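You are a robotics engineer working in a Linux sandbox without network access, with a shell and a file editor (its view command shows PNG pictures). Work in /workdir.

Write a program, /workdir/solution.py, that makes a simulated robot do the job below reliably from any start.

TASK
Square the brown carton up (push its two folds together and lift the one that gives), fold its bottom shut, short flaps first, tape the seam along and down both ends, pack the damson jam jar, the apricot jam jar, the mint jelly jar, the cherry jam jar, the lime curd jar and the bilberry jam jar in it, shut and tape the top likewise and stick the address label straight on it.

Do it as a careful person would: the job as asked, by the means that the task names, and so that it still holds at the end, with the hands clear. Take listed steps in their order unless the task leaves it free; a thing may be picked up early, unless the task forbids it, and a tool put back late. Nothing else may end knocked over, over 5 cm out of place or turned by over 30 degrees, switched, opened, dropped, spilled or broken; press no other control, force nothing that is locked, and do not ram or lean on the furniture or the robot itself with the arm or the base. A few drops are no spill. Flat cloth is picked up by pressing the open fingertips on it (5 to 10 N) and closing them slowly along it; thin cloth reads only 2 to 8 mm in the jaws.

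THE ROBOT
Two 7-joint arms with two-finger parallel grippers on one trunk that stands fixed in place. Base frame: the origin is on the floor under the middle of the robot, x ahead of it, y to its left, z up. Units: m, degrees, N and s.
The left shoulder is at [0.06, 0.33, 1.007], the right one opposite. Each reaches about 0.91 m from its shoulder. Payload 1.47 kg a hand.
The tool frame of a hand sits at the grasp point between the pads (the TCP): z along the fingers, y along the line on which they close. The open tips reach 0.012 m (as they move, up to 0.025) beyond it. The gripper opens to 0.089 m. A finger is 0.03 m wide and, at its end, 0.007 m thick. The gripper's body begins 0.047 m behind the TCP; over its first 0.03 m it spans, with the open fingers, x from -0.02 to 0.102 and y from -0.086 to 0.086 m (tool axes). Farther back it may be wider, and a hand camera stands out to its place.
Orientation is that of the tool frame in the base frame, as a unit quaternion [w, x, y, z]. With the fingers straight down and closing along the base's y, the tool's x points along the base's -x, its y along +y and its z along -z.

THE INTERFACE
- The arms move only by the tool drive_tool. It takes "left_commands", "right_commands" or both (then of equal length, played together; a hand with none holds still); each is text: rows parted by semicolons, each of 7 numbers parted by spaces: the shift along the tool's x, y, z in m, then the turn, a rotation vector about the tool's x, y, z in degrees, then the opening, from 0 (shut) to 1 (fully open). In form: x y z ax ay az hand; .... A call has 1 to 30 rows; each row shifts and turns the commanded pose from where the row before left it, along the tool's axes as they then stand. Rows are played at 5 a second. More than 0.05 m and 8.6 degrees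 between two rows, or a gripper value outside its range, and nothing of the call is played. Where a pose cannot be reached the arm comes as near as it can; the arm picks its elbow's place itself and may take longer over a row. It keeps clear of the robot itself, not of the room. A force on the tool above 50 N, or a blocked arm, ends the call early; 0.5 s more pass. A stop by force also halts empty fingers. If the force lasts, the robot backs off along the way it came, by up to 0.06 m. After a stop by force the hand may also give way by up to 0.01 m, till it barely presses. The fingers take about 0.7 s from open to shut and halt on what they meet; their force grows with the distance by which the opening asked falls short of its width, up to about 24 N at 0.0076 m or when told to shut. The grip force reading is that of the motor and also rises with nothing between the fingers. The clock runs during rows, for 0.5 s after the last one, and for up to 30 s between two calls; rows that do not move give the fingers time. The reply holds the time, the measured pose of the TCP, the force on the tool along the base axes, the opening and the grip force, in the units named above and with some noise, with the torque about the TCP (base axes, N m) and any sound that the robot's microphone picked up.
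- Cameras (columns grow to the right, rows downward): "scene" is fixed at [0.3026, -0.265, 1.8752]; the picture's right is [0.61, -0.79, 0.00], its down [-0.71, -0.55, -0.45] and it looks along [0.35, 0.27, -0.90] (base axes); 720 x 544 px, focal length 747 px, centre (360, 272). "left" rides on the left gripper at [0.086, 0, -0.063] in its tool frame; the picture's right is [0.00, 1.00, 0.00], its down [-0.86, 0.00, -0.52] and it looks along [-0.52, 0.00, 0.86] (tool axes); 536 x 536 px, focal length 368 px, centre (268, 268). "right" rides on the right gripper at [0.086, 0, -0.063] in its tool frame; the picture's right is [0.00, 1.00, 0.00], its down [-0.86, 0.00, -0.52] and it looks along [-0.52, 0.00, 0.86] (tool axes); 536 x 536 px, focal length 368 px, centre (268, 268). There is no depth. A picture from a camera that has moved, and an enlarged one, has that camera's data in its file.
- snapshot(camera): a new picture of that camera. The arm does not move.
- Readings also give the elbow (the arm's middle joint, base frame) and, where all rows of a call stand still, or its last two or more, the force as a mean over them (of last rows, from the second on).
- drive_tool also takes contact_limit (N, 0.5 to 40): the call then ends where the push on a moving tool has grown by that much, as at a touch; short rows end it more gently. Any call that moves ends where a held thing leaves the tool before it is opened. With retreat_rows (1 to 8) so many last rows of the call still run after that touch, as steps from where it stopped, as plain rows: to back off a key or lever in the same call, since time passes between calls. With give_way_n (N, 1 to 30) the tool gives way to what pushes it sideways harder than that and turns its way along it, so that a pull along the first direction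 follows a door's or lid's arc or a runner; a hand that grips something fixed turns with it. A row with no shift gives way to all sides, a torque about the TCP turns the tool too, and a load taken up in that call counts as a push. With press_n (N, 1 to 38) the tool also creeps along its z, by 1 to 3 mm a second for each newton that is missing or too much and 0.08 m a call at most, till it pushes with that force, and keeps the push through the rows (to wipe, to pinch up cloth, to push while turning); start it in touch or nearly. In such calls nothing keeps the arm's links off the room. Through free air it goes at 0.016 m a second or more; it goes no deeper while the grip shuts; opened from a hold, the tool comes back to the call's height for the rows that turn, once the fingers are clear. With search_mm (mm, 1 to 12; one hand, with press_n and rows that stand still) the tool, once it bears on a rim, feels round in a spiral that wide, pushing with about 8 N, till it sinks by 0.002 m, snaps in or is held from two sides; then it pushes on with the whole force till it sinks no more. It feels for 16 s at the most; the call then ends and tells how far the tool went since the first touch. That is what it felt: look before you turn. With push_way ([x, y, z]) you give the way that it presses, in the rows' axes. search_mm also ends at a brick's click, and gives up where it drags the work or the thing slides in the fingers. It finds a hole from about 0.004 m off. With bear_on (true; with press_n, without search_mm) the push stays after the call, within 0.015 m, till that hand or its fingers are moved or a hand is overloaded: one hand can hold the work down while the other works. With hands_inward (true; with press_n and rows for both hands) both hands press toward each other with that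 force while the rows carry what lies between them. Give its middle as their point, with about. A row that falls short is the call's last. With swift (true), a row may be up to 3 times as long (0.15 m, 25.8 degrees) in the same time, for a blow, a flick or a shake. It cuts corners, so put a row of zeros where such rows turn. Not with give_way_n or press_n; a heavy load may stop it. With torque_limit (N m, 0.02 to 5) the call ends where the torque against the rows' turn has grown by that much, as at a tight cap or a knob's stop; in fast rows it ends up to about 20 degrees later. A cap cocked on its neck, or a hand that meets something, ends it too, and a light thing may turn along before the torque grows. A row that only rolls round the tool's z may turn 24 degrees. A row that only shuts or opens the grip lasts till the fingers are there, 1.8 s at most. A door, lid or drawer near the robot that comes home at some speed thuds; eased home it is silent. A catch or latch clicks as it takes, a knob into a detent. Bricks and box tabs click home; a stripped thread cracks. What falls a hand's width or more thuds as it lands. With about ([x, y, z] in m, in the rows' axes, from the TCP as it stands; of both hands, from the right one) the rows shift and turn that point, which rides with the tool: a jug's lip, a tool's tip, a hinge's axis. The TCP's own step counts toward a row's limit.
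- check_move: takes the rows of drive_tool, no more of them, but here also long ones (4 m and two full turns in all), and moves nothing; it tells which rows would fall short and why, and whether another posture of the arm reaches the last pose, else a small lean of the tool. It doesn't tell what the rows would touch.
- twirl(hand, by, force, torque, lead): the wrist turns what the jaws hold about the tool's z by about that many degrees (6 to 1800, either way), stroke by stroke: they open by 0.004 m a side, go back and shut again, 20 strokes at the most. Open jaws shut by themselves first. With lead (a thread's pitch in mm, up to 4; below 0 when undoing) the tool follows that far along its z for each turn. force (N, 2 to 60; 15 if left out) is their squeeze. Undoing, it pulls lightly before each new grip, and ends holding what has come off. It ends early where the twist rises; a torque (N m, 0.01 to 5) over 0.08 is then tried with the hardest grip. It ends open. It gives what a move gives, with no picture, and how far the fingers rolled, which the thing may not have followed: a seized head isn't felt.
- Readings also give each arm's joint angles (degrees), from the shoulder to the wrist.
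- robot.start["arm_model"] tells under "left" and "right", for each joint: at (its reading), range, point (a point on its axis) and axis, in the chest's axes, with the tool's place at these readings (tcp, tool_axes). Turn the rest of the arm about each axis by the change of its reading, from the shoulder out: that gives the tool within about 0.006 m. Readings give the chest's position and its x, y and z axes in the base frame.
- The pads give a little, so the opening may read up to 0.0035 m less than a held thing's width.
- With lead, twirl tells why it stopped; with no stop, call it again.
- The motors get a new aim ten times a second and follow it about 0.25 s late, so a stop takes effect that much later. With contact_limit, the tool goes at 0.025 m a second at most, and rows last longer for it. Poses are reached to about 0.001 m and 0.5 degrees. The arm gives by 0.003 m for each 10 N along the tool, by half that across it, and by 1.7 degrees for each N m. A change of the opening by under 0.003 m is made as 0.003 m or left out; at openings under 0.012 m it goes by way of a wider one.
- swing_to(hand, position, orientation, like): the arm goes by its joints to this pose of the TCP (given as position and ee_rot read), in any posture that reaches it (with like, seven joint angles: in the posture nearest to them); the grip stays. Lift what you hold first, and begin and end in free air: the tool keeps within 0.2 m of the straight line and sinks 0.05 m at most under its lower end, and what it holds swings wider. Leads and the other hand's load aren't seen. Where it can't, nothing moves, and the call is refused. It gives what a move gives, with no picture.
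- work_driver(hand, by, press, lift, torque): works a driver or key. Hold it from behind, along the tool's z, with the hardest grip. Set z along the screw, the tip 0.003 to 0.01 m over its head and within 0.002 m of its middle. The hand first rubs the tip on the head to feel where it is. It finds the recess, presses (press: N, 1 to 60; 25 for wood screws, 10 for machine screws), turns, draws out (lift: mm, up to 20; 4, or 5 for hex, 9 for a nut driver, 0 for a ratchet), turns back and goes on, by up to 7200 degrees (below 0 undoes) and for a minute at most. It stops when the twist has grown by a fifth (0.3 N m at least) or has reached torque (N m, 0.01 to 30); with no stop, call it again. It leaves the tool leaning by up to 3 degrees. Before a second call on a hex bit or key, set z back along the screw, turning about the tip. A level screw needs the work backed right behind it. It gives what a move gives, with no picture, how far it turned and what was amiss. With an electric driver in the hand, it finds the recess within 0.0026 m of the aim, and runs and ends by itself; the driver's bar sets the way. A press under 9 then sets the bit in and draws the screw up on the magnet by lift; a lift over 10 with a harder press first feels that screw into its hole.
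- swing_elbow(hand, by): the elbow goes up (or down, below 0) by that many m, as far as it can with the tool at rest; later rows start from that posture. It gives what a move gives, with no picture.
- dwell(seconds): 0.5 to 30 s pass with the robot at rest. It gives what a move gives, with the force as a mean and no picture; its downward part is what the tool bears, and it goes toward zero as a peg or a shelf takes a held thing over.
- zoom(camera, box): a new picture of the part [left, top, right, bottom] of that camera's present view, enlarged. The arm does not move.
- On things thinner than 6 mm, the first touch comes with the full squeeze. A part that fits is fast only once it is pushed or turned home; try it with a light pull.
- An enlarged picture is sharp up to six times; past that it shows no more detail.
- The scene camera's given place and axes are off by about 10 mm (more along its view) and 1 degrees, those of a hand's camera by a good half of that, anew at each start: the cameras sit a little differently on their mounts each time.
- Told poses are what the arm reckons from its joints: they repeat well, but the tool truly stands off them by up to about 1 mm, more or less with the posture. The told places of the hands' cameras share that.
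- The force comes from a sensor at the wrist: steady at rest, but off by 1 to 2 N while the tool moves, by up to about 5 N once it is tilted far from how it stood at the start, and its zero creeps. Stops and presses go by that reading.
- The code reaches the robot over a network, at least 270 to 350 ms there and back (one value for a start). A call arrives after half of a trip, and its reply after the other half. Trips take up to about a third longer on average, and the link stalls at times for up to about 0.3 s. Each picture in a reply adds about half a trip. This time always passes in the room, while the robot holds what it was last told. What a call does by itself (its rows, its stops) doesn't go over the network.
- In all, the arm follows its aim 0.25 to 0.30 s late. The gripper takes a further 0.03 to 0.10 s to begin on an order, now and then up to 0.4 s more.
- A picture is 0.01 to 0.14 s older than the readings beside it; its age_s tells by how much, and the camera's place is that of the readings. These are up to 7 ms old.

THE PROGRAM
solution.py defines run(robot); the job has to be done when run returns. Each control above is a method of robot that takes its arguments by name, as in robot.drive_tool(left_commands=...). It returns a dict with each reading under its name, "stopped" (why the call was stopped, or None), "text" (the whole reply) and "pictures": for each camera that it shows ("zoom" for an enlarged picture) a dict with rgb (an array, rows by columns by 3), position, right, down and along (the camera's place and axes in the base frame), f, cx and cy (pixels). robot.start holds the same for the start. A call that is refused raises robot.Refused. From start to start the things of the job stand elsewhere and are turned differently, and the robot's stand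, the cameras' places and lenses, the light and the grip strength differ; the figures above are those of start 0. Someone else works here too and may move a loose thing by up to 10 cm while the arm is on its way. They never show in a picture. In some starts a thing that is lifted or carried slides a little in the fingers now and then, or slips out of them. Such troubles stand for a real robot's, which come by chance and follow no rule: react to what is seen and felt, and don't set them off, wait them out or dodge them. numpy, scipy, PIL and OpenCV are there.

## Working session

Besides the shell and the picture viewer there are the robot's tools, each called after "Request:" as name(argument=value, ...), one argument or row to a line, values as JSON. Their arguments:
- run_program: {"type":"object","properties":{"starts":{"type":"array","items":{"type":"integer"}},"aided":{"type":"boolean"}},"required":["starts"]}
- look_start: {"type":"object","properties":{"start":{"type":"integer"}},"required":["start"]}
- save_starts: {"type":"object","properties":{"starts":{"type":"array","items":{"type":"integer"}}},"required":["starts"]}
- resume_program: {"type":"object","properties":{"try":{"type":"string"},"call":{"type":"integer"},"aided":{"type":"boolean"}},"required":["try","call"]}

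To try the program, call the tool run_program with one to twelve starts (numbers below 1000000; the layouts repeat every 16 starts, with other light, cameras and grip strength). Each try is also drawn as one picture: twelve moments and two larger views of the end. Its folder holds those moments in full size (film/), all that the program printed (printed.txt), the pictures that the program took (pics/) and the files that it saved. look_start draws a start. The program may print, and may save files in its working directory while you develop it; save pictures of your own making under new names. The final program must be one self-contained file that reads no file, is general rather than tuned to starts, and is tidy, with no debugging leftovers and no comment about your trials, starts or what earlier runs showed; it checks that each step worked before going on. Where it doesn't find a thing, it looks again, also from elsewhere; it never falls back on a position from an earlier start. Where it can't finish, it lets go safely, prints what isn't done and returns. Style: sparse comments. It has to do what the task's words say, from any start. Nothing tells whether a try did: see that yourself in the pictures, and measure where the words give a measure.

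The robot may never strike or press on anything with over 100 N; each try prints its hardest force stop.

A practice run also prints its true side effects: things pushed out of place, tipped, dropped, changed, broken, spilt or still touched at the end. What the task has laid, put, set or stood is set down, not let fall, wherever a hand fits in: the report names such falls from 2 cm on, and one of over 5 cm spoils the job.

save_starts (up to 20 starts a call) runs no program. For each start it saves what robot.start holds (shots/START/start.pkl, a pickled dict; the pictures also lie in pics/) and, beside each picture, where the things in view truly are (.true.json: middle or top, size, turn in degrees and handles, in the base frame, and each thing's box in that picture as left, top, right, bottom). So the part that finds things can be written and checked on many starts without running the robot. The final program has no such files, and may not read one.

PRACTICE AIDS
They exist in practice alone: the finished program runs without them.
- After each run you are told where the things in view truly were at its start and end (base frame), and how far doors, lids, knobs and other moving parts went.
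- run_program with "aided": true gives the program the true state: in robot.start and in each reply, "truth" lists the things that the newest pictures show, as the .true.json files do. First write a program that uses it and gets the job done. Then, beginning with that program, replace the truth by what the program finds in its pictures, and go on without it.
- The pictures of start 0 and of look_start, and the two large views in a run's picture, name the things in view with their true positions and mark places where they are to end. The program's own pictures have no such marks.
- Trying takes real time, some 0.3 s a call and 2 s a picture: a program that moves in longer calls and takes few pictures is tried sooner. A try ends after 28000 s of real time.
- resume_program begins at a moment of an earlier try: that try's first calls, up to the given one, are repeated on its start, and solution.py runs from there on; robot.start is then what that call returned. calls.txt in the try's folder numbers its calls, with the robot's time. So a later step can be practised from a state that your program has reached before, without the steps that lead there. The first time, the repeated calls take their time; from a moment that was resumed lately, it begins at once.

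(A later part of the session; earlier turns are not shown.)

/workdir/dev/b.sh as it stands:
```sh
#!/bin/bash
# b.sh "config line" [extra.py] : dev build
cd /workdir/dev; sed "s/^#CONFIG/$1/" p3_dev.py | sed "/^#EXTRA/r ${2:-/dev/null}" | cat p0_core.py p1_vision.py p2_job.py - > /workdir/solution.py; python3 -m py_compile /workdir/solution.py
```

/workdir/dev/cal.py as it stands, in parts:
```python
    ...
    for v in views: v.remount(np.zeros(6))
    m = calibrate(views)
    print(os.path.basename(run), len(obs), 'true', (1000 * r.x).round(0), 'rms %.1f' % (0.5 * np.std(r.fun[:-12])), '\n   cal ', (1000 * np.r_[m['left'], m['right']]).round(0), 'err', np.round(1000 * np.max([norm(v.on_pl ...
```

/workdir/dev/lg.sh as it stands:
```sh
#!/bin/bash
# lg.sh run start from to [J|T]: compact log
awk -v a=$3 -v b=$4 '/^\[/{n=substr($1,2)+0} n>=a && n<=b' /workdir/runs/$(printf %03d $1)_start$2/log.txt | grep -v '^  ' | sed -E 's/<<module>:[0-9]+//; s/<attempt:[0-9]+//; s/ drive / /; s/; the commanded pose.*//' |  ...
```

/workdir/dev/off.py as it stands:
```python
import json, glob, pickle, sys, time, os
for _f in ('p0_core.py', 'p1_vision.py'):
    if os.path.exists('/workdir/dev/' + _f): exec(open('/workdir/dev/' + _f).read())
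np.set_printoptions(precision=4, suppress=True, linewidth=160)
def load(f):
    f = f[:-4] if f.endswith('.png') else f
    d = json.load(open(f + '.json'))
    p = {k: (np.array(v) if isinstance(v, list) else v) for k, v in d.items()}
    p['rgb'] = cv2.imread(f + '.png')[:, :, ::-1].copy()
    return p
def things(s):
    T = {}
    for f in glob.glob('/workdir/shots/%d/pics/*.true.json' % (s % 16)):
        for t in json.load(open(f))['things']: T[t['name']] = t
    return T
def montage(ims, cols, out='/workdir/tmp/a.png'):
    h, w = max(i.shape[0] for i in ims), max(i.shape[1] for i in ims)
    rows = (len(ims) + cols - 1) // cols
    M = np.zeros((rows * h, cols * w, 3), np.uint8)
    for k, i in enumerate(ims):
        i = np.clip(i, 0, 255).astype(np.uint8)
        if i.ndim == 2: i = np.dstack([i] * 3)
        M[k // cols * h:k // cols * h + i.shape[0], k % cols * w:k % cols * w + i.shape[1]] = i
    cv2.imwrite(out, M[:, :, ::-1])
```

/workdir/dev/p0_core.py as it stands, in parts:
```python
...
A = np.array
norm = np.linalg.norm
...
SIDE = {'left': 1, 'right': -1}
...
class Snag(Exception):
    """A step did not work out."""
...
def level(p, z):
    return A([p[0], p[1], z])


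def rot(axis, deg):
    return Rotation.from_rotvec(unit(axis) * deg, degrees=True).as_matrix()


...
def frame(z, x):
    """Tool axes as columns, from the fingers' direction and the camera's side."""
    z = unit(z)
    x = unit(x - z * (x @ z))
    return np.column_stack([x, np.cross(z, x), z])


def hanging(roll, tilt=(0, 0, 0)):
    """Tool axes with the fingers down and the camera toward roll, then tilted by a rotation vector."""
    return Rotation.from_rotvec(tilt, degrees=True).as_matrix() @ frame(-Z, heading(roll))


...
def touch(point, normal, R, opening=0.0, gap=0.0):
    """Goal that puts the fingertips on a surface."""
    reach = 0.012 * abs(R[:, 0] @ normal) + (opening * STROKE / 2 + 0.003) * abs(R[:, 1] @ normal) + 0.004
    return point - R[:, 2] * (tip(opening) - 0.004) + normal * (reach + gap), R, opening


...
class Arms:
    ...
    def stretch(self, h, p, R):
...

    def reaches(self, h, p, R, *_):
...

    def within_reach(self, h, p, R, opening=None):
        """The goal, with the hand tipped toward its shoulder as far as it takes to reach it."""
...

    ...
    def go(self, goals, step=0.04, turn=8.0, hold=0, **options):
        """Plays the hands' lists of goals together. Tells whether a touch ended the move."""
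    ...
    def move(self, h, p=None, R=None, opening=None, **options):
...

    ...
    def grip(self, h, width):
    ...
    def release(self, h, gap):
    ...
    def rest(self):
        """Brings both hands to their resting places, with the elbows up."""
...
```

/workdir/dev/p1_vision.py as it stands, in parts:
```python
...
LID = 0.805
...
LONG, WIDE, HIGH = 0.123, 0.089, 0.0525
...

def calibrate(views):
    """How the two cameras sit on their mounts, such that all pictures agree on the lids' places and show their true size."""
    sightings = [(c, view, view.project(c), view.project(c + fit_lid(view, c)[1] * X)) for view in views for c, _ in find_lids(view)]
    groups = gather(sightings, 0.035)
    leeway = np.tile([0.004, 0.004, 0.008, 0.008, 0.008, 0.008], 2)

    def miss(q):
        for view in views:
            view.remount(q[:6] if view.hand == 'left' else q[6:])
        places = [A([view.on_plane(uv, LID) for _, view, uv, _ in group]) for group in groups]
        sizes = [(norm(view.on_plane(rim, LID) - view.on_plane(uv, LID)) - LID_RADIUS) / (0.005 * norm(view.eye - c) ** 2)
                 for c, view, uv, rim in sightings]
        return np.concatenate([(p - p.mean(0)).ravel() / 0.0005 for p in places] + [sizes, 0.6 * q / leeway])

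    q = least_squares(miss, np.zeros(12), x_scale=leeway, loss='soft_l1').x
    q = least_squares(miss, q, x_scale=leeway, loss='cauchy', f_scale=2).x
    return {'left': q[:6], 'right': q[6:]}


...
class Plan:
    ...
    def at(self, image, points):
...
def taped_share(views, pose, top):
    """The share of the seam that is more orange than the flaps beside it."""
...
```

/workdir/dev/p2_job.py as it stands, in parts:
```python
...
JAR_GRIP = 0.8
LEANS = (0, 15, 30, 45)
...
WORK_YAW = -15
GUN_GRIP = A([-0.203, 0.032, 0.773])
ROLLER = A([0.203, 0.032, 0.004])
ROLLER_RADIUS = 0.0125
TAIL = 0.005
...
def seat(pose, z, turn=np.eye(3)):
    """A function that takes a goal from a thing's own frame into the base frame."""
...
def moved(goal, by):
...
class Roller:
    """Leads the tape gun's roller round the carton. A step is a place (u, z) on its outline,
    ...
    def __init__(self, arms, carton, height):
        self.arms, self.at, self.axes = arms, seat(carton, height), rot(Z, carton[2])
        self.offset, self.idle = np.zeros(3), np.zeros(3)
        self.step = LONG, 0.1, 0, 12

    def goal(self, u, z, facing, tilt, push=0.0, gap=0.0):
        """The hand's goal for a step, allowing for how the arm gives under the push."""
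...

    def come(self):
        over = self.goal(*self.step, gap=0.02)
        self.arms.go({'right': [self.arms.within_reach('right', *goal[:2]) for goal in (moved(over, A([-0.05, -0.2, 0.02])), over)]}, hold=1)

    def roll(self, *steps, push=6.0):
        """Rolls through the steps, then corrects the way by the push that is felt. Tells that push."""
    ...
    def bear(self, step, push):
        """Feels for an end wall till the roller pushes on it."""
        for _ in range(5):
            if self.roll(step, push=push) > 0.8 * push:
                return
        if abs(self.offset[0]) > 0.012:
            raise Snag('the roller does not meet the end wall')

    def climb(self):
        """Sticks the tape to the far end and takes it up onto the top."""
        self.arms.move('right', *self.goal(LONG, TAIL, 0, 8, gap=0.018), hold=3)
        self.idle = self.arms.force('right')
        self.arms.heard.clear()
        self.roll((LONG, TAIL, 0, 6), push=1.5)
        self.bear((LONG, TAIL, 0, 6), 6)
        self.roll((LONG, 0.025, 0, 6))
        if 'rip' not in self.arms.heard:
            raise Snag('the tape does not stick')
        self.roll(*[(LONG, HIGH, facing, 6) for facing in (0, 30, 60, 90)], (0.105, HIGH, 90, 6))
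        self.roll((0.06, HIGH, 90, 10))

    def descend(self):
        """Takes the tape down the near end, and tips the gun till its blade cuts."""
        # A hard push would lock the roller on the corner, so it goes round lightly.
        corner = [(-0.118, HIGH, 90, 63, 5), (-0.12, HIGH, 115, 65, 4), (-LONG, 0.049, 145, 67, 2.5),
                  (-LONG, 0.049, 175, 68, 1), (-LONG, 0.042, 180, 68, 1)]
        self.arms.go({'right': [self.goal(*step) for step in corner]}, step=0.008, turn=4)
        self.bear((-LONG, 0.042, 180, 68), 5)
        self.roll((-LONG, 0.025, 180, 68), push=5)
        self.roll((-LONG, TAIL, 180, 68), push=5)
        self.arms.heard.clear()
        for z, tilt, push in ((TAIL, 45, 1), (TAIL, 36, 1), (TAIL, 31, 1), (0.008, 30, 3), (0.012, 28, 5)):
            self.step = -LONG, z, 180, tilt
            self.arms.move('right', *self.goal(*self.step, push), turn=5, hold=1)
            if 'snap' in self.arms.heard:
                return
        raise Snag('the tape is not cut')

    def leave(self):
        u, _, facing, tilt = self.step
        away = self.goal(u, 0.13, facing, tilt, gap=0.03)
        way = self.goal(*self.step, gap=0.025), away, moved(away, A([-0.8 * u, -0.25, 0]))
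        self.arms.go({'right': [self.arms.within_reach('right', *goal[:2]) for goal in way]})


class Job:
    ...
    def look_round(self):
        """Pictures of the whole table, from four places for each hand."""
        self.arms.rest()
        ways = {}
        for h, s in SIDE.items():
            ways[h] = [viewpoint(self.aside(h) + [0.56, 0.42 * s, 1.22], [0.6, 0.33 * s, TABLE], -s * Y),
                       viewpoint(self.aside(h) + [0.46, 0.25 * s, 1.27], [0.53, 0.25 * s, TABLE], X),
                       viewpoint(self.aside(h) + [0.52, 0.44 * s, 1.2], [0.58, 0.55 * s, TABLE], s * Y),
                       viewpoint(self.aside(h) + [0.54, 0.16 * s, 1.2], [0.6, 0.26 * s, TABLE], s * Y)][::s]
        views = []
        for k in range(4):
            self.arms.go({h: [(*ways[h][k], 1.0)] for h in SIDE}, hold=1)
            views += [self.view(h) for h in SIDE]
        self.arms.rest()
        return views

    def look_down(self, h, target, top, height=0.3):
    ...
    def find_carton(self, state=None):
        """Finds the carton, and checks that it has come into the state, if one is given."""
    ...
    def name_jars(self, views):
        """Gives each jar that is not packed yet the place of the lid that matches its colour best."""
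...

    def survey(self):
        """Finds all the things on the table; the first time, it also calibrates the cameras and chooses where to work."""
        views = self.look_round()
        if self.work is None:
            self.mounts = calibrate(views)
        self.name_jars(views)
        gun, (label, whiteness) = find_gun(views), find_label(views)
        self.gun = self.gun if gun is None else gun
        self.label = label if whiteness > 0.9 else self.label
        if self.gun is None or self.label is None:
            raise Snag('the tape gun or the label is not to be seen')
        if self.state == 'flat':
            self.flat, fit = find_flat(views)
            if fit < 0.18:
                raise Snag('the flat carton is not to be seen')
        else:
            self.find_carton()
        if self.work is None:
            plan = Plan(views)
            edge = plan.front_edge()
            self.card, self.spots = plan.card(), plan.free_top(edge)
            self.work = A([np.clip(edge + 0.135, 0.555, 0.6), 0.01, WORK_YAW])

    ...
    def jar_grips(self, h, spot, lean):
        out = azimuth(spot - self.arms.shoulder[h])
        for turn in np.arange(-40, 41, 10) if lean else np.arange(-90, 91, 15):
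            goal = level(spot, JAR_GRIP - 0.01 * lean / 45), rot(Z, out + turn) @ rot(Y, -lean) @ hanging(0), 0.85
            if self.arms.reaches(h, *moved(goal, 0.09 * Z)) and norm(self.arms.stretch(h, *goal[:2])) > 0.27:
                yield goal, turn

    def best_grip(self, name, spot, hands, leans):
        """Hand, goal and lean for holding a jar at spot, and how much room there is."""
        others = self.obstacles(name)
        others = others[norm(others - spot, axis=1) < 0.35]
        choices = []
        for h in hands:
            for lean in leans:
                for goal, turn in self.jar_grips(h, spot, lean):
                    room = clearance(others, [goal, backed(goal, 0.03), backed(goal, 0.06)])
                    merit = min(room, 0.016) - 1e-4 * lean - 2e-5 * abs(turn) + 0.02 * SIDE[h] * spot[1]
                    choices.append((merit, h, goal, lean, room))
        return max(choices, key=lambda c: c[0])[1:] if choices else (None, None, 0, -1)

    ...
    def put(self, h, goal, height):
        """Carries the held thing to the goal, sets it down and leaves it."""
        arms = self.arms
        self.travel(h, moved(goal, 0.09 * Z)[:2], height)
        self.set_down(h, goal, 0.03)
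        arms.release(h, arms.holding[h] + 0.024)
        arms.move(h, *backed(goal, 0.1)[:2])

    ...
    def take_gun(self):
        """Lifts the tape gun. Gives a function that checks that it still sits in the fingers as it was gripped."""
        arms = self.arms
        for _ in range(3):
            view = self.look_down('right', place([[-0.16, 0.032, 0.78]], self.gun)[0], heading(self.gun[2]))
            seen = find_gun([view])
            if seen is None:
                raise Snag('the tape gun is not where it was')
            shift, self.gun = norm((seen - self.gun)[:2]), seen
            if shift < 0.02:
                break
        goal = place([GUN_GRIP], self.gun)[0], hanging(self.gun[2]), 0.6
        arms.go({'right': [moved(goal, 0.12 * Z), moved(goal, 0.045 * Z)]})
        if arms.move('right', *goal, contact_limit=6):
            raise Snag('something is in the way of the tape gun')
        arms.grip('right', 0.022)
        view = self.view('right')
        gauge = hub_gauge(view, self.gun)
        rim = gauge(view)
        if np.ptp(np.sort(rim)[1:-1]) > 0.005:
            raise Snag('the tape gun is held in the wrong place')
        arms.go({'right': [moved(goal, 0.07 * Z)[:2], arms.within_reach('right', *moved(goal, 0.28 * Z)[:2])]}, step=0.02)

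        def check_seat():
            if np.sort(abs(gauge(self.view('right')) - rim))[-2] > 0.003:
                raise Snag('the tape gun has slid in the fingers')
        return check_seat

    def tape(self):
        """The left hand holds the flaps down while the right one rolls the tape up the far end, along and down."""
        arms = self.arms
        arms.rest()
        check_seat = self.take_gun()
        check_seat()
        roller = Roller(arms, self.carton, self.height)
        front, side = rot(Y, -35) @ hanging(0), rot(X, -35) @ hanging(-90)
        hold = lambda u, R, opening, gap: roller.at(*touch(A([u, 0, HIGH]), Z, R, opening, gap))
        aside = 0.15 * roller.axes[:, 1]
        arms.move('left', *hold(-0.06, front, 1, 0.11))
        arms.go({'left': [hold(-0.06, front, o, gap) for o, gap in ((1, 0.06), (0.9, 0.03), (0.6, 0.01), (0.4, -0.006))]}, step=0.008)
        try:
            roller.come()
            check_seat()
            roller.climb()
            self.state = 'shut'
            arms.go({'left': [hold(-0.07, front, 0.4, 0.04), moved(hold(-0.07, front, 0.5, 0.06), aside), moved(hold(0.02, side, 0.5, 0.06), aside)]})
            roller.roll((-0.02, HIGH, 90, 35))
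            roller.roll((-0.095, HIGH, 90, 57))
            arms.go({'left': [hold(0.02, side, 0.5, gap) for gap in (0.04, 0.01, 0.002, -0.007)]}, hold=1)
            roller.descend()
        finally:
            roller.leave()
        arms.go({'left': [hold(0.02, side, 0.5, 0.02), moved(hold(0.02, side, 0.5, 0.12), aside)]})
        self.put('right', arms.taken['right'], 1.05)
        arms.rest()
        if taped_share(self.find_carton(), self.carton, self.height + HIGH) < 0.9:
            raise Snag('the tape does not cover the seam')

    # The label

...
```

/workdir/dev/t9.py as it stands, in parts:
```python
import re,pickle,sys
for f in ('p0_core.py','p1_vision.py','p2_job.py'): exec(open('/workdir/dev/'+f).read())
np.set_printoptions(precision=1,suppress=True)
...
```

```bash
cd /workdir/dev; ./lg.sh 50 55 17 45 | cut -c1-200; cat > /tmp/g.py <<'E'
exec(open('/workdir/dev/off.py').read()); exec(open('/workdir/dev/p2_job.py').read())
d = pickle.load(open('/workdir/runs/050_start55/state_01.pkl','rb'))
class R: start = {'chest position': [0,0,1.007], **{h+'_position':[0.4,0,1] for h in SIDE}, **{h+'_ee_rot':[0,0,1,0] for h in SIDE}, **{h+'_opening':0.08 for h in SIDE}}
job = Job(R); job.__dict__.update(d['job'])
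print(job.jars, job.gun, job.card)
job.jars['cherry jam'] = A([0.764,-0.301,LID])
for lean in LEANS:
    h, goal, l, room = job.best_grip('cherry jam', job.jars['cherry jam'], SIDE, [lean]); print(lean, h, room)
E
python3 /tmp/g.py
```

```text
[17 t=38] travel:1048<pick_jar:1061 | R 0.696 -0.264 0.911 F(-0.6 0.1 0.0) o=75.9 
[18 t=38] snaps pick_jar:1062<park:1095 right Bb=0 Bt=0 Bw=178 Ft=0 Lt=0 in [0.56, 0.085, 0.828] yaw -90.0
[19 t=40] pick_jar:1069<park:1095 | R 0.696 -0.264 0.856 F(-0.7 0.2 0.0) o=75.9 
[20 t=43] pick_jar:1070<park:1095 | R 0.695 -0.264 0.800 F(-0.8 -0.5 -0.5) o=75.9 
[21 t=45] grip:248<pick_jar:1072 | R 0.695 -0.264 0.801 F(-0.5 -0.1 -0.2) o=49.9 
[22 t=46] pick_jar:1073<park:1095 | R 0.694 -0.264 0.870 F(-0.4 -0.6 -2.6) o=49.9 
[23 t=50] travel:1048<put:1088 | R 0.694 -0.524 0.891 F(-0.9 -0.1 -2.0) o=49.9 
[24 t=51] set_down:1081<put:1089 | R 0.694 -0.524 0.831 F(-0.3 0.3 -1.9) o=49.9 
[25 t=54] set_down:1082<put:1089 | R 0.694 -0.524 0.801 F(-0.3 -0.1 -1.9) o=49.9 TOUCH
[26 t=56] release:255<put:1090 | R 0.694 -0.524 0.801 F(-0.1 -0.3 -0.6) o=74.1 
[27 t=58] put:1091<park:1103 | R 0.695 -0.523 0.899 F(-0.3 -0.2 -0.4) o=74.1 
[28 t=62] travel:1048<pick_jar:1061 | L 0.734 0.263 0.903 F(-0.3 0.4 0.2) o=75.9 
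[29 t=62] snaps pick_jar:1062<park:1095 left Fb=0 Ft=0 Lb=0 Lt=0 Lw=2 in [0.56, 0.085, 0.828] yaw -90.0 tilt 0
[30 t=64] pick_jar:1069<park:1095 | L 0.751 0.259 0.850 F(-0.2 0.3 0.0) o=75.9 
[31 t=67] pick_jar:1070<park:1095 | L 0.765 0.255 0.797 F(-0.3 0.3 0.0) o=75.9 
[32 t=69] grip:248<pick_jar:1072 | L 0.765 0.255 0.797 F(-0.7 0.2 0.4) o=49.2 
[33 t=70] pick_jar:1073<park:1095 | L 0.764 0.256 0.866 F(-0.2 0.3 -2.1) o=49.2 
[34 t=72] travel:1048<put:1088 | L 0.718 0.252 0.888 F(-0.2 0.5 -1.9) o=49.2 
[35 t=74] set_down:1081<put:1089 | L 0.718 0.253 0.827 F(-0.1 0.4 -2.1) o=49.2 
[36 t=76] set_down:1082<put:1089 | L 0.719 0.252 0.797 F(-0.1 0.9 0.0) o=49.2 TOUCH
[37 t=78] release:255<put:1090 | L 0.719 0.252 0.797 F(-0.2 0.6 0.1) o=74.1 
[38 t=80] put:1091<park:1103 | L 0.696 0.267 0.893 F(-0.2 0.4 -0.4) o=74.1 
[39 t=84] travel:1048<pick_jar:1061 | R 0.759 -0.223 0.904 F(0.0 -0.3 -0.2) o=74.1 
[40 t=84] snaps pick_jar:1062<park:1095 right Bt=0 Ft=0 Lt=0 Lw=2 Rt=-0 in [0.56, 0.085, 0.828] yaw -90.0 tilt 0
[41 t=86] pick_jar:1069<park:1095 | R 0.770 -0.218 0.851 F(-0.1 0.3 -0.7) o=74.1 
[42 t=89] pick_jar:1070<park:1095 | R 0.784 -0.216 0.798 F(0.2 -0.6 -0.2) o=74.1 
[43 t=91] grip:248<pick_jar:1072 | R 0.784 -0.216 0.798 F(0.0 -0.2 -0.4) o=34.0 
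SNAG ('the right hand missed its grip',) grip 250
[44 t=93] let_go:1429 | L 0.696 0.268 0.893 F(0.2 0.4 -0.2) o=88.1 | R 0.784 -0.216 0.798 F(-0.2 -0.3 -0.6) o=47.1 
[45 t=95] let_go:1430 | L 0.688 0.274 1.012 F(0.1 0.6 0.1) o=88.1 | R 0.774 -0.218 0.916 F(-0.2 -0.2 -0.7) o=47.1 
{'damson jam': array([0.4587, 0.3317, 0.805 ]), 'apricot jam': array([0.7766, 0.1597, 0.805 ]), 'mint jelly': array([0.7608, 0.2554, 0.805 ]), 'cherry jam': array([ 0.7864, -0.2174,  0.805 ]), 'lime curd': array([ 0.4883, -0.2522,  0.805 ]), 'bilberry jam': array([ 0.6957, -0.2638,  0.805 ])} [ 0.769  -0.4355 -0.75  ] [[ 0.8712 -0.212   0.74  ]
 [ 0.8612  0.204   0.74  ]]
0 None -1
15 right 0.02131595884534875
30 right 0.009182094450544307
45 right 0.0
```

```bash
cd /workdir/dev; python3 - <<'E'
s = open('p2_job.py').read()
def rep(a, b):
    global s
    assert s.count(a) == 1, (s.count(a), a)
    s = s.replace(a, b)
# calibration
rep('''    def survey(self):
''', '''    def calibrate(self, views):
        """Adds a close look at a lid with each camera, which tells its distance well."""
        self.name_jars(views)
        close = []
        for h, s in SIDE.items():
            lid = min(self.jars.values(), key=lambda p: norm(p - [0.55, 0.3 * s, LID]))
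            close.append(self.look_down(h, lid - 0.03 * X, X, 0.2))
            self.arms.rest()
        self.mounts = fit_mounts(views + close)

    def survey(self):
''')
rep("            self.mounts = calibrate(views)\n", "            self.calibrate(views)\n")
# grips
rep('''        for turn in np.arange(-40, 41, 10) if lean else np.arange(-90, 91, 15):
            goal = level(spot, JAR_GRIP - 0.01 * lean / 45), rot(Z, out + turn) @ rot(Y, -lean) @ hanging(0), 0.85
            if self.arms.reaches(h, *moved(goal, 0.09 * Z)) and norm(self.arms.stretch(h, *goal[:2])) > 0.27:
                yield goal, turn
''', '''        for turn in np.arange(-60, 61, 10) if lean else np.arange(-90, 91, 15):
            p, R = level(spot, JAR_GRIP - 0.01 * lean / 45), rot(Z, out + turn) @ rot(Y, -lean) @ hanging(0)
            if self.arms.reaches(h, p + 0.09 * Z, R) and norm(self.arms.stretch(h, p, R)) > 0.27:
                yield (p, R, 0.85), 2e-5 * abs(turn)
                yield (p, R, 0.7), 2e-5 * abs(turn) + 0.008
''')
rep('''                for goal, turn in self.jar_grips(h, spot, lean):''', '''                for goal, cost in self.jar_grips(h, spot, lean):''')
rep("1e-4 * lean - 2e-5 * abs(turn) + 0.02", "1e-4 * lean - cost + 0.02")
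rep("        arms.release(h, arms.holding[h] + 0.024)\n", "        arms.release(h, arms.holding[h] + 0.014)\n")
# gun
rep("GUN_GRIP = A([-0.203, 0.032, 0.773])\nROLLER = A([0.203, 0.032, 0.004])", "GUN_GRIP = A([-0.203, 0.032, 0.769])\nROLLER = A([0.203, 0.032, 0])")
rep('''        self.step = LONG, 0.1, 0, 12

''', '''        self.step = None
        # Held level and on edge, the gun rests on a finger and can't twist out of the grip.
        self.beside = seat(carton, 0.95)(A([0.05, -0.27, 0]), frame(Y, X))

''')
rep('''    def come(self):
        over =''', '''    def come(self):
        self.step = LONG, 0.1, 0, 12
        over =''')
rep('''        """Feels for an end wall till the roller pushes on it."""
        for _ in range(5):
            if self.roll(step, push=push) > 0.8 * push:
                return
        if abs(self.offset[0]) > 0.012:
            raise Snag('the roller does not meet the end wall')
''', '''        """Feels for the carton till the roller pushes on it."""
        for _ in range(6):
            felt = self.roll(step, push=push)
            if felt > 0.8 * push:
                return
        if felt < 0.4 * push:
            raise Snag('the roller does not meet the carton')
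''')
rep('''        self.roll(*[(LONG, HIGH, facing, 6) for facing in (0, 30, 60, 90)], (0.105, HIGH, 90, 6))
        self.roll((0.06, HIGH, 90, 10))
''', '''        self.roll(*[(LONG, HIGH, facing, 6) for facing in (0, 30, 60)], (LONG - 0.003, HIGH, 90, 6))
        self.bear((LONG - 0.005, HIGH, 90, 6), 6)
        self.roll((0.06, HIGH, 90, 10))
''')
rep('''        self.arms.heard.clear()
        for z, tilt, push in ((TAIL, 45, 1), (TAIL, 36, 1), (TAIL, 31, 1), (0.008, 30, 3), (0.012, 28, 5)):
            self.step = -LONG, z, 180, tilt
            self.arms.move('right', *self.goal(*self.step, push), turn=5, hold=1)
            if 'snap' in self.arms.heard:
                return
''', '''        self.arms.heard.clear()
        self.arms.go({'right': [self.goal(-LONG, TAIL, 180, tilt, push) for tilt, push in ((62, 3), (56, 2), (50, 1), (44, 1), (38, 1))]})
        for z, tilt, push in ((TAIL, 34, 1), (TAIL, 31, 1), (0.008, 30, 3), (0.012, 28, 5)):
            self.step = -LONG, z, 180, tilt
            self.arms.move('right', *self.goal(*self.step, push), turn=5, hold=1)
            if self.arms.heard[-1:] == ['snap']:
                return
''')
rep('''        u, _, facing, tilt = self.step
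        away = self.goal(u, 0.13, facing, tilt, gap=0.03)
        way = self.goal(*self.step, gap=0.025), away, moved(away, A([-0.8 * u, -0.25, 0]))
''', '''        way = [self.beside]
        if self.step:
            u, _, facing, tilt = self.step
            away = self.goal(u, 0.13, facing, tilt, gap=0.03)
            way[:0] = self.goal(*self.step, gap=0.025), away, moved(away, A([-0.8 * u, -0.2, 0]))
''')
rep('''        arms.go({'right': [moved(goal, 0.07 * Z)[:2], arms.within_reach('right', *moved(goal, 0.28 * Z)[:2])]}, step=0.02)

''', '''        arms.move('right', goal[0] + 0.08 * Z, step=0.02)

''')
old = s[s.index("        check_seat = self.take_gun()\n"):s.index("        arms.rest()\n        if taped_share")]
rep(old, '''        roller = Roller(arms, self.carton, self.height)
        front, side = rot(Y, -35) @ hanging(0), rot(X, -35) @ hanging(-90)
        hold = lambda u, R, opening, gap: roller.at(*touch(A([u, 0, HIGH]), Z, R, opening, gap))
        aside = 0.15 * roller.axes[:, 1]
        check_seat = self.take_gun()
        try:
            arms.move('right', *roller.beside, hold=1)
            check_seat()
            arms.move('left', *hold(-0.06, front, 1, 0.11))
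            arms.go({'left': [hold(-0.06, front, o, gap) for o, gap in ((1, 0.06), (0.9, 0.03), (0.6, 0.01), (0.4, -0.006))]}, step=0.008)
            roller.come()
            check_seat()
            roller.climb()
            self.state = 'shut'
            arms.go({'left': [hold(-0.07, front, 0.4, 0.04), moved(hold(-0.07, front, 0.5, 0.06), aside), moved(hold(0.02, side, 0.5, 0.06), aside)]})
            roller.roll((-0.02, HIGH, 90, 35))
            roller.roll((-0.095, HIGH, 90, 57))
            arms.go({'left': [hold(0.02, side, 0.5, gap) for gap in (0.04, 0.01, 0.002, -0.007)]}, hold=1)
            roller.descend()
        finally:
            if 'right' in arms.holding:
                roller.leave()
                self.put('right', arms.taken['right'], 0.86)
        arms.go({'left': [hold(0.02, side, 0.5, 0.02), moved(hold(0.02, side, 0.5, 0.12), aside)]})
''')
open('p2_job.py', 'w').write(s)
v = open('p1_vision.py').read().replace("def calibrate(views):", "def fit_mounts(views):")
open('p1_vision.py', 'w').write(v)
E
sed -i 's/m = calibrate(views)/m = fit_mounts(views)/' cal.py
grep -h "heard" ../runs/050_start1[35]/log.txt | sed -E 's/.*(descend|climb|roll|bear)(:[0-9]+).*heard/\1\2 heard/' | cut -c1-100 | head -50
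```

```text
bear:834 heard: rip
climb:846 heard: rip
climb:849 heard: rip
climb:850 heard: rip, rip
roll:825 heard: rip, rip, rip
roll:825 heard: rip, rip
descend:857 heard: rip
bear:834 heard: rip
descend:859 heard: rip
descend:860 heard: rip
descend:864 heard: snap
bear:834 heard: rip
climb:846 heard: rip
climb:849 heard: rip
climb:850 heard: snap, rip
roll:825 heard: rip, rip, rip
roll:825 heard: rip, rip, rip
descend:857 heard: rip
bear:834 heard: rip
descend:859 heard: rip
descend:860 heard: rip
descend:864 heard: snap, rip, snap, rip
[325 t=824] drive leave:873<leave:1565 | L 0.580 0.022 0.872 F(-2.8 1.3 12.4) T(-0.02 0.33 -0.06) o=
bear:834 heard: rip
climb:846 heard: rip
climb:849 heard: rip, rip
climb:850 heard: rip
[378 t=948] drive tape:1348<attempt:1441 | L 0.616 0.164 0.933 F(0.4 0.0 -0.6) T(-0.05 0.06 -0.03) o
roll:825 heard: rip, rip, rip
roll:825 heard: rip, rip, rip
descend:857 heard: rip
bear:834 heard: rip
descend:859 heard: rip
descend:860 heard: rip
descend:864 heard: snap, rip, snap, rip
[388 t=978] drive leave:873<leave:1565 | L 0.577 0.020 0.872 F(0.3 -0.2 8.8) T(-0.07 0.02 -0.03) o=4
climb:844 heard: rip
climb:846 heard: rip
climb:849 heard: rip, rip
climb:850 heard: rip
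roll:825 heard: rip, rip, rip
roll:825 heard: rip, rip
descend:857 heard: rip
bear:834 heard: rip
descend:859 heard: rip
descend:860 heard: rip
descend:864 heard: snap
bear:834 heard: rip
climb:846 heard: rip
climb:849 heard: rip, rip
```

```bash
cd /workdir/dev; python3 - <<'E'
s = open('p2_job.py').read()
def rep(a, b):
    global s
    assert s.count(a) == 1, (s.count(a), a)
    s = s.replace(a, b)
rep('''        self.roll((-LONG, TAIL, 180, 68), push=5)
        self.arms.heard.clear()
''', '''        self.roll((-LONG, TAIL, 180, 68), push=5)
        self.torn = 'snap' in self.arms.heard
        self.arms.heard.clear()
''')
rep("        self.step = None\n", "        self.step, self.torn = None, False\n")
rep("        if taped_share(self.find_carton(), self.carton, self.height + HIGH) < 0.9:", "        if taped_share(self.find_carton(), self.carton, self.height + HIGH) < 0.9 or roller.torn:")
open('p2_job.py', 'w').write(s)
E
./b.sh "LAST=99"
```

```text
(no output)
```

Request:
run_program(
  starts=[28,52,10,11,55,13],
  aided=true,
)

```text
start 28: the program ran to its end; ended at 1077 s after 437 calls; force stops 0; side effects: none; picture: runs/051_start28/film.png
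truly, at the start (base frame, m): damson jam jar middle [0.608, 0.275, 0.772], turned -130.0 degrees; brown carton inside top [0.621, 0.073, 0.828], turned -89.0 degrees; apricot jam jar middle [0.443, 0.223, 0.772], turned 60.0 degrees; mint jelly jar middle [0.73, 0.318, 0.772], turned -174.0 degrees; cherry jam jar middle [0.529, -0.245, 0.772], turned 107.0 degrees; lime curd jar middle [0.609, -0.259, 0.772], turned -66.0 degrees; bilberry jam jar middle [0.759, -0.239, 0.772], turned 138.0 degrees; address label middle [0.56, 0.422, 0.816], turned -74.0 degrees; brown carton back bottom flap middle [0.573, -0.098, 0.752], turned to 0.0 degrees (shut 90.0, open 0.0); brown carton right bottom flap middle [0.578, -0.133, 0.745], turned to -0.0 degrees (shut 90.0, open 0.0); brown carton back wall middle [0.667, -0.097, 0.752], turned to 178.0 degrees (shut 90.0, open 0.0); brown carton front bottom flap middle [0.571, 0.072, 0.742], turned to 0.0 degrees (shut 90.0, open 0.0); brown carton left bottom flap middle [0.575, 0.107, 0.749], turned to 0.0 degrees (shut 90.0, open 0.0); red tape gun middle [0.628, -0.385, 0.769], turned 0.0 degrees; brown carton back top flap middle [0.761, -0.095, 0.752], turned to 0.0 degrees (shut 90.0, open 0.0); brown carton left wall middle [0.665, 0.108, 0.749], turned to 2.0 degrees (shut 90.0, open 0.0)
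truly, at the end (base frame, m): brown carton middle [0.532, -0.075, 0.792], turned 166.0 degrees; address label middle [0.55, 0.051, 0.845], turned -105.0 degrees; label feeder middle [0.585, 0.429, 0.777], turned -74.0 degrees; brown carton right top flap middle [0.478, 0.027, 0.839], turned to 89.9 degrees (shut 90.0, open 0.0); brown carton back top flap middle [0.567, 0.051, 0.843], turned to 90.2 degrees (shut 90.0, open 0.0); brown carton front top flap middle [0.542, -0.033, 0.843], turned to 90.2 degrees (shut 90.0, open 0.0); red tape gun middle [0.632, -0.391, 0.769], turned 0.0 degrees; brown carton back wall middle [0.578, 0.093, 0.792], turned to 88.7 degrees (shut 90.0, open 0.0); brown carton right wall middle [0.437, 0.038, 0.792], turned to 91.3 degrees (shut 90.0, open 0.0)
truly, parts that move: brown carton back bottom flap turns from 90 (shut) to 0 (open) degrees: 0 at the start, -33.2 to 90.3 on the way, 90 at the end; brown carton right bottom flap turns from 90 (shut) to 0 (open) degrees: -0 at the start, -0 to 96.7 on the way, 89.7 at the end; brown carton back wall turns from 90 (shut) to 0 (open) degrees: 178 at the start, 45.4 to 178 on the way, 88.7 at the end; brown carton front bottom flap turns from 90 (shut) to 0 (open) degrees: 0 at the start, -33.3 to 90.3 on the way, 90 at the end; brown carton left bottom flap turns from 90 (shut) to 0 (open) degrees: 0 at the start, 0 to 95.6 on the way, 89.7 at the end; brown carton back top flap turns from 90 (shut) to 0 (open) degrees: 0 at the start, -33.7 to 90.3 on the way, 90.2 at the end; brown carton left wall turns from 90 (shut) to 0 (open) degrees: 2 at the start, 2 to 110.1 on the way, 91.3 at the end; brown carton left top flap turns from 90 (shut) to 0 (open) degrees: 0 at the start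, -0.1 to 96.3 on the way, 89.9 at the end
snag 148 the tape gun has slid in the fingers
snag 287 a thing slipped out of the right hand
done 1076.0

start 52: the program ran to its end; ended at 1051 s after 414 calls; force stops 0; side effects: none; picture: runs/051_start52/film.png
truly, at the start (base frame, m): brown carton middle [0.655, -0.015, 0.742], turned -90.0 degrees; damson jam jar middle [0.535, 0.164, 0.772], turned -124.0 degrees; brown carton inside top [0.61, -0.015, 0.828], turned -90.0 degrees; apricot jam jar middle [0.837, 0.034, 0.772], turned 15.0 degrees; mint jelly jar middle [0.839, -0.064, 0.772], turned 158.0 degrees; cherry jam jar middle [0.583, -0.373, 0.772], turned 162.0 degrees; lime curd jar middle [0.667, -0.371, 0.772], turned 56.0 degrees; bilberry jam jar middle [0.812, -0.361, 0.772], turned -153.0 degrees; address label middle [0.68, 0.285, 0.816], turned -90.0 degrees; brown carton left bottom flap middle [0.565, 0.02, 0.749], turned to 0.0 degrees (shut 90.0, open 0.0); brown carton front bottom flap middle [0.561, -0.015, 0.742], turned to 0.0 degrees (shut 90.0, open 0.0)
truly, at the end (base frame, m): brown carton middle [0.576, -0.073, 0.792], turned 166.0 degrees; address label middle [0.592, 0.055, 0.845], turned -104.0 degrees; brown carton right top flap middle [0.523, 0.03, 0.839], turned to 89.8 degrees (shut 90.0, open 0.0); brown carton back top flap middle [0.612, 0.053, 0.843], turned to 90.1 degrees (shut 90.0, open 0.0); brown carton front top flap middle [0.586, -0.031, 0.843], turned to 90.1 degrees (shut 90.0, open 0.0); brown carton right wall middle [0.481, 0.042, 0.792], turned to 91.2 degrees (shut 90.0, open 0.0)
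truly, parts that move: brown carton left bottom flap turns from 90 (shut) to 0 (open) degrees: 0 at the start, 0 to 94.9 on the way, 89.7 at the end; brown carton front bottom flap turns from 90 (shut) to 0 (open) degrees: 0 at the start, -33 to 90.3 on the way, 90 at the end; brown carton right bottom flap turns from 90 (shut) to 0 (open) degrees: -0 at the start, -0 to 96.9 on the way, 89.7 at the end; brown carton back bottom flap turns from 90 (shut) to 0 (open) degrees: 0 at the start, -32.9 to 90.3 on the way, 90 at the end; brown carton back wall turns from 90 (shut) to 0 (open) degrees: 178 at the start, 45.2 to 178 on the way, 88.8 at the end; brown carton right wall turns from 90 (shut) to 0 (open) degrees: 2 at the start, 2 to 134.8 on the way, 91.2 at the end; brown carton left wall turns from 90 (shut) to 0 (open) degrees: 2 at the start, 2 to 109.4 on the way, 91.2 at the end; brown carton back top flap turns from 90 (shut) to 0 (open) degrees: 0 at the start, -32.5 to 90.3 on the way, 90.1 at the end
snag 227 a thing slipped out of the left hand
done 1050.4

start 10: the simulator could not run this start; take another

start 11: the program ran to its end; ended at 1181 s after 492 calls; force stops 0; side effects: parcel label is still touched; picture: runs/051_start11/film.png
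truly, at the start (base frame, m): brown carton middle [0.579, 0.151, 0.742], turned -79.0 degrees; damson jam jar middle [0.482, 0.353, 0.772], turned 134.0 degrees; brown carton inside top [0.535, 0.142, 0.828], turned -79.0 degrees; apricot jam jar middle [0.813, 0.154, 0.772], turned 55.0 degrees; mint jelly jar middle [0.773, 0.298, 0.772], turned 29.0 degrees; cherry jam jar middle [0.471, -0.196, 0.772], turned 80.0 degrees; lime curd jar middle [0.692, -0.223, 0.772], turned -71.0 degrees; bilberry jam jar middle [0.772, -0.194, 0.772], turned -4.0 degrees; address label middle [0.619, 0.427, 0.816], turned -89.0 degrees; brown carton back bottom flap middle [0.52, -0.034, 0.752], turned to 0.0 degrees (shut 90.0, open 0.0); label feeder middle [0.645, 0.427, 0.777], turned -89.0 degrees; brown carton back wall middle [0.612, -0.015, 0.752], turned to 178.0 degrees (shut 90.0, open 0.0); brown carton left bottom flap middle [0.484, 0.168, 0.749], turned to 0.0 degrees (shut 90.0, open 0.0); brown carton left wall middle [0.572, 0.186, 0.749], turned to 2.0 degrees (shut 90.0, open 0.0); brown carton front bottom flap middle [0.487, 0.133, 0.742], turned to 0.0 degrees (shut 90.0, open 0.0); brown carton back top flap middle [0.704, 0.003, 0.752], turned to 0.0 degrees (shut 90.0, open 0.0)
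truly, at the end (base frame, m): brown carton middle [0.528, -0.067, 0.792], turned 165.0 degrees; address label middle [0.422, 0.373, 1.07], turned -180.0 degrees; brown carton right top flap middle [0.477, 0.035, 0.839], turned to 89.8 degrees (shut 90.0, open 0.0); brown carton back top flap middle [0.568, 0.057, 0.843], turned to 90.1 degrees (shut 90.0, open 0.0); red tape gun middle [0.631, -0.332, 0.769], turned 0.0 degrees; label feeder middle [0.645, 0.427, 0.777], turned -89.0 degrees; brown carton front top flap middle [0.54, -0.025, 0.843], turned to 90.1 degrees (shut 90.0, open 0.0); brown carton back wall middle [0.579, 0.099, 0.792], turned to 88.1 degrees (shut 90.0, open 0.0); brown carton right wall middle [0.436, 0.048, 0.792], turned to 91.9 degrees (shut 90.0, open 0.0)
truly, parts that move: brown carton back bottom flap turns from 90 (shut) to 0 (open) degrees: 0 at the start, -32.6 to 90.3 on the way, 90 at the end; brown carton back wall turns from 90 (shut) to 0 (open) degrees: 178 at the start, 45 to 178 on the way, 88.1 at the end; brown carton left bottom flap turns from 90 (shut) to 0 (open) degrees: 0 at the start, 0 to 93.9 on the way, 89.7 at the end; brown carton left wall turns from 90 (shut) to 0 (open) degrees: 2 at the start, 2 to 109.2 on the way, 91.9 at the end; brown carton front bottom flap turns from 90 (shut) to 0 (open) degrees: 0 at the start, -32.9 to 90.3 on the way, 90 at the end; brown carton back top flap turns from 90 (shut) to 0 (open) degrees: 0 at the start, -32.7 to 90.3 on the way, 90.1 at the end; brown carton left top flap turns from 90 (shut) to 0 (open) degrees: 0 at the start, -0.1 to 96.7 on the way, 89.8 at the end; brown carton front top flap turns from 90 (shut) to 0 (open) degrees: 0 at the start, -32.7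 to 90.3 on the way, 90.1 at the end
snag 372 the label does not lie straight on the carton
snag 401 the label is not where it was
snag 430 the label is not where it was
snag 459 the label is not where it was
snag 488 the label is not where it was
FAILED step 20 stick the label on Snag('the label is not where it was') call 491

start 55: the program ran to its end; ended at 1156 s after 466 calls; force stops 0; side effects: none; picture: runs/051_start55/film.png
truly, at the start (base frame, m): brown carton middle [0.605, 0.085, 0.742], turned -90.0 degrees; damson jam jar middle [0.458, 0.333, 0.772], turned 129.0 degrees; brown carton inside top [0.56, 0.085, 0.828], turned -90.0 degrees; apricot jam jar middle [0.779, 0.159, 0.772], turned -10.0 degrees; mint jelly jar middle [0.763, 0.256, 0.772], turned -133.0 degrees; cherry jam jar middle [0.784, -0.215, 0.772], turned -85.0 degrees; lime curd jar middle [0.489, -0.253, 0.772], turned 7.0 degrees; bilberry jam jar middle [0.695, -0.262, 0.772], turned -99.0 degrees; address label middle [0.63, 0.385, 0.816], turned -90.0 degrees; brown carton left bottom flap middle [0.515, 0.12, 0.749], turned to 0.0 degrees (shut 90.0, open 0.0); label feeder middle [0.656, 0.385, 0.777], turned -90.0 degrees; brown carton front bottom flap middle [0.511, 0.085, 0.742], turned to 0.0 degrees (shut 90.0, open 0.0); brown carton left wall middle [0.605, 0.12, 0.749], turned to 2.0 degrees (shut 90.0, open 0.0); brown carton back bottom flap middle [0.511, -0.085, 0.752], turned to 0.0 degrees (shut 90.0, open 0.0); brown carton left top flap middle [0.695, 0.12, 0.749], turned to 0.0 degrees (shut 90.0, open 0.0); brown carton front top flap middle [0.699, 0.085, 0.742], turned to 0.0 degrees (shut 90.0, open 0.0)
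truly, at the end (base frame, m): brown carton middle [0.529, -0.073, 0.792], turned 165.0 degrees; address label middle [0.548, 0.056, 0.845], turned -106.0 degrees; brown carton right top flap middle [0.477, 0.029, 0.839], turned to 89.8 degrees (shut 90.0, open 0.0); brown carton back top flap middle [0.567, 0.052, 0.843], turned to 90.1 degrees (shut 90.0, open 0.0); label feeder middle [0.656, 0.385, 0.777], turned -90.0 degrees; brown carton front top flap middle [0.54, -0.031, 0.843], turned to 90.1 degrees (shut 90.0, open 0.0); red tape gun middle [0.632, -0.384, 0.769], turned -2.0 degrees; brown carton back wall middle [0.578, 0.094, 0.792], turned to 88.1 degrees (shut 90.0, open 0.0); brown carton right wall middle [0.436, 0.042, 0.792], turned to 91.9 degrees (shut 90.0, open 0.0)
truly, parts that move: brown carton left bottom flap turns from 90 (shut) to 0 (open) degrees: 0 at the start, 0 to 96 on the way, 89.7 at the end; brown carton front bottom flap turns from 90 (shut) to 0 (open) degrees: 0 at the start, -33.2 to 90.3 on the way, 90 at the end; brown carton left wall turns from 90 (shut) to 0 (open) degrees: 2 at the start, 2 to 108.9 on the way, 91.9 at the end; brown carton back bottom flap turns from 90 (shut) to 0 (open) degrees: 0 at the start, -33.3 to 90.3 on the way, 90 at the end; brown carton left top flap turns from 90 (shut) to 0 (open) degrees: 0 at the start, -1.2 to 97.1 on the way, 89.8 at the end; brown carton front top flap turns from 90 (shut) to 0 (open) degrees: 0 at the start, -32.6 to 90.3 on the way, 90.1 at the end; brown carton back wall turns from 90 (shut) to 0 (open) degrees: 178 at the start, 45.3 to 178 on the way, 88.1 at the end; brown carton back top flap turns from 90 (shut) to 0 (open) degrees: 0 at the start,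 -32.7 to 90.3 on the way, 90.1 at the end
snag 236 the right hand missed its grip
snag 376 the tape does not cover the seam
done 1155.1

start 13: the program ran to its end; ended at 1404 s after 589 calls; force stops 0; side effects: none; picture: runs/051_start13/film.png
truly, at the start (base frame, m): brown carton middle [0.57, 0.071, 0.742], turned -103.0 degrees; damson jam jar middle [0.462, 0.268, 0.772], turned -76.0 degrees; brown carton inside top [0.527, 0.081, 0.828], turned -103.0 degrees; apricot jam jar middle [0.466, 0.367, 0.772], turned 3.0 degrees; mint jelly jar middle [0.599, 0.276, 0.772], turned 33.0 degrees; cherry jam jar middle [0.434, -0.227, 0.772], turned -77.0 degrees; lime curd jar middle [0.552, -0.25, 0.772], turned -89.0 degrees; bilberry jam jar middle [0.695, -0.234, 0.772], turned -123.0 degrees; address label middle [0.654, 0.401, 0.816], turned -65.0 degrees; brown carton left bottom flap middle [0.491, 0.126, 0.749], turned to 0.0 degrees (shut 90.0, open 0.0); brown carton back bottom flap middle [0.44, -0.073, 0.752], turned to 0.0 degrees (shut 90.0, open 0.0); brown carton front bottom flap middle [0.479, 0.093, 0.742], turned to 0.0 degrees (shut 90.0, open 0.0); brown carton left wall middle [0.578, 0.105, 0.749], turned to 2.0 degrees (shut 90.0, open 0.0); brown carton back wall middle [0.532, -0.094, 0.752], turned to 178.0 degrees (shut 90.0, open 0.0); label feeder middle [0.678, 0.412, 0.777], turned -65.0 degrees; brown carton back top flap middle [0.623, -0.116, 0.752], turned to 0.0 degrees (shut 90.0, open 0.0)
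truly, at the end (base frame, m): brown carton middle [0.666, -0.068, 0.792], turned 178.0 degrees; damson jam jar middle [0.713, 0.016, 0.779], turned 64.0 degrees; address label middle [0.654, 0.401, 0.816], turned -65.0 degrees; red tape gun middle [0.585, -0.374, 0.769], turned -3.0 degrees; label feeder middle [0.678, 0.412, 0.777], turned -65.0 degrees; brown carton back top flap middle [0.675, 0.071, 0.869], turned to 52.7 degrees (shut 90.0, open 0.0); brown carton right top flap middle [0.593, 0.02, 0.84], turned to 88.5 degrees (shut 90.0, open 0.0)
truly, parts that move: brown carton left bottom flap turns from 90 (shut) to 0 (open) degrees: 0 at the start, -0.1 to 94.9 on the way, 89.7 at the end; brown carton back bottom flap turns from 90 (shut) to 0 (open) degrees: 0 at the start, -33.3 to 90.3 on the way, 90 at the end; brown carton front bottom flap turns from 90 (shut) to 0 (open) degrees: 0 at the start, -33.6 to 90.3 on the way, 90 at the end; brown carton left wall turns from 90 (shut) to 0 (open) degrees: 2 at the start, 2 to 110.1 on the way, 91.3 at the end; brown carton back wall turns from 90 (shut) to 0 (open) degrees: 178 at the start, 45.8 to 178 on the way, 88.7 at the end; brown carton back top flap turns from 90 (shut) to 0 (open) degrees: 0 at the start, -32.6 to 90.3 on the way, 52.7 at the end; brown carton front top flap turns from 90 (shut) to 0 (open) degrees: 0 at the start, -31.9 to 90.3 on the way, 52.5 at the end; brown carton left top flap turns from 90 (shut) to 0 (open) degrees: 0 at the start, -0.1 to 95.8 on the way, 88.5 at the end
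snag 302 a hand did not reach its goal
snag 325 the carton is not to be seen
snag 347 the carton is not to be seen
snag 398 a hand did not reach its goal
snag 443 a hand did not reach its goal
snag 489 a hand did not reach its goal
snag 533 a hand did not reach its goal
snag 577 a hand did not reach its goal
FAILED step 19 tape the top Snag('a hand did not reach its goal') call 588
```

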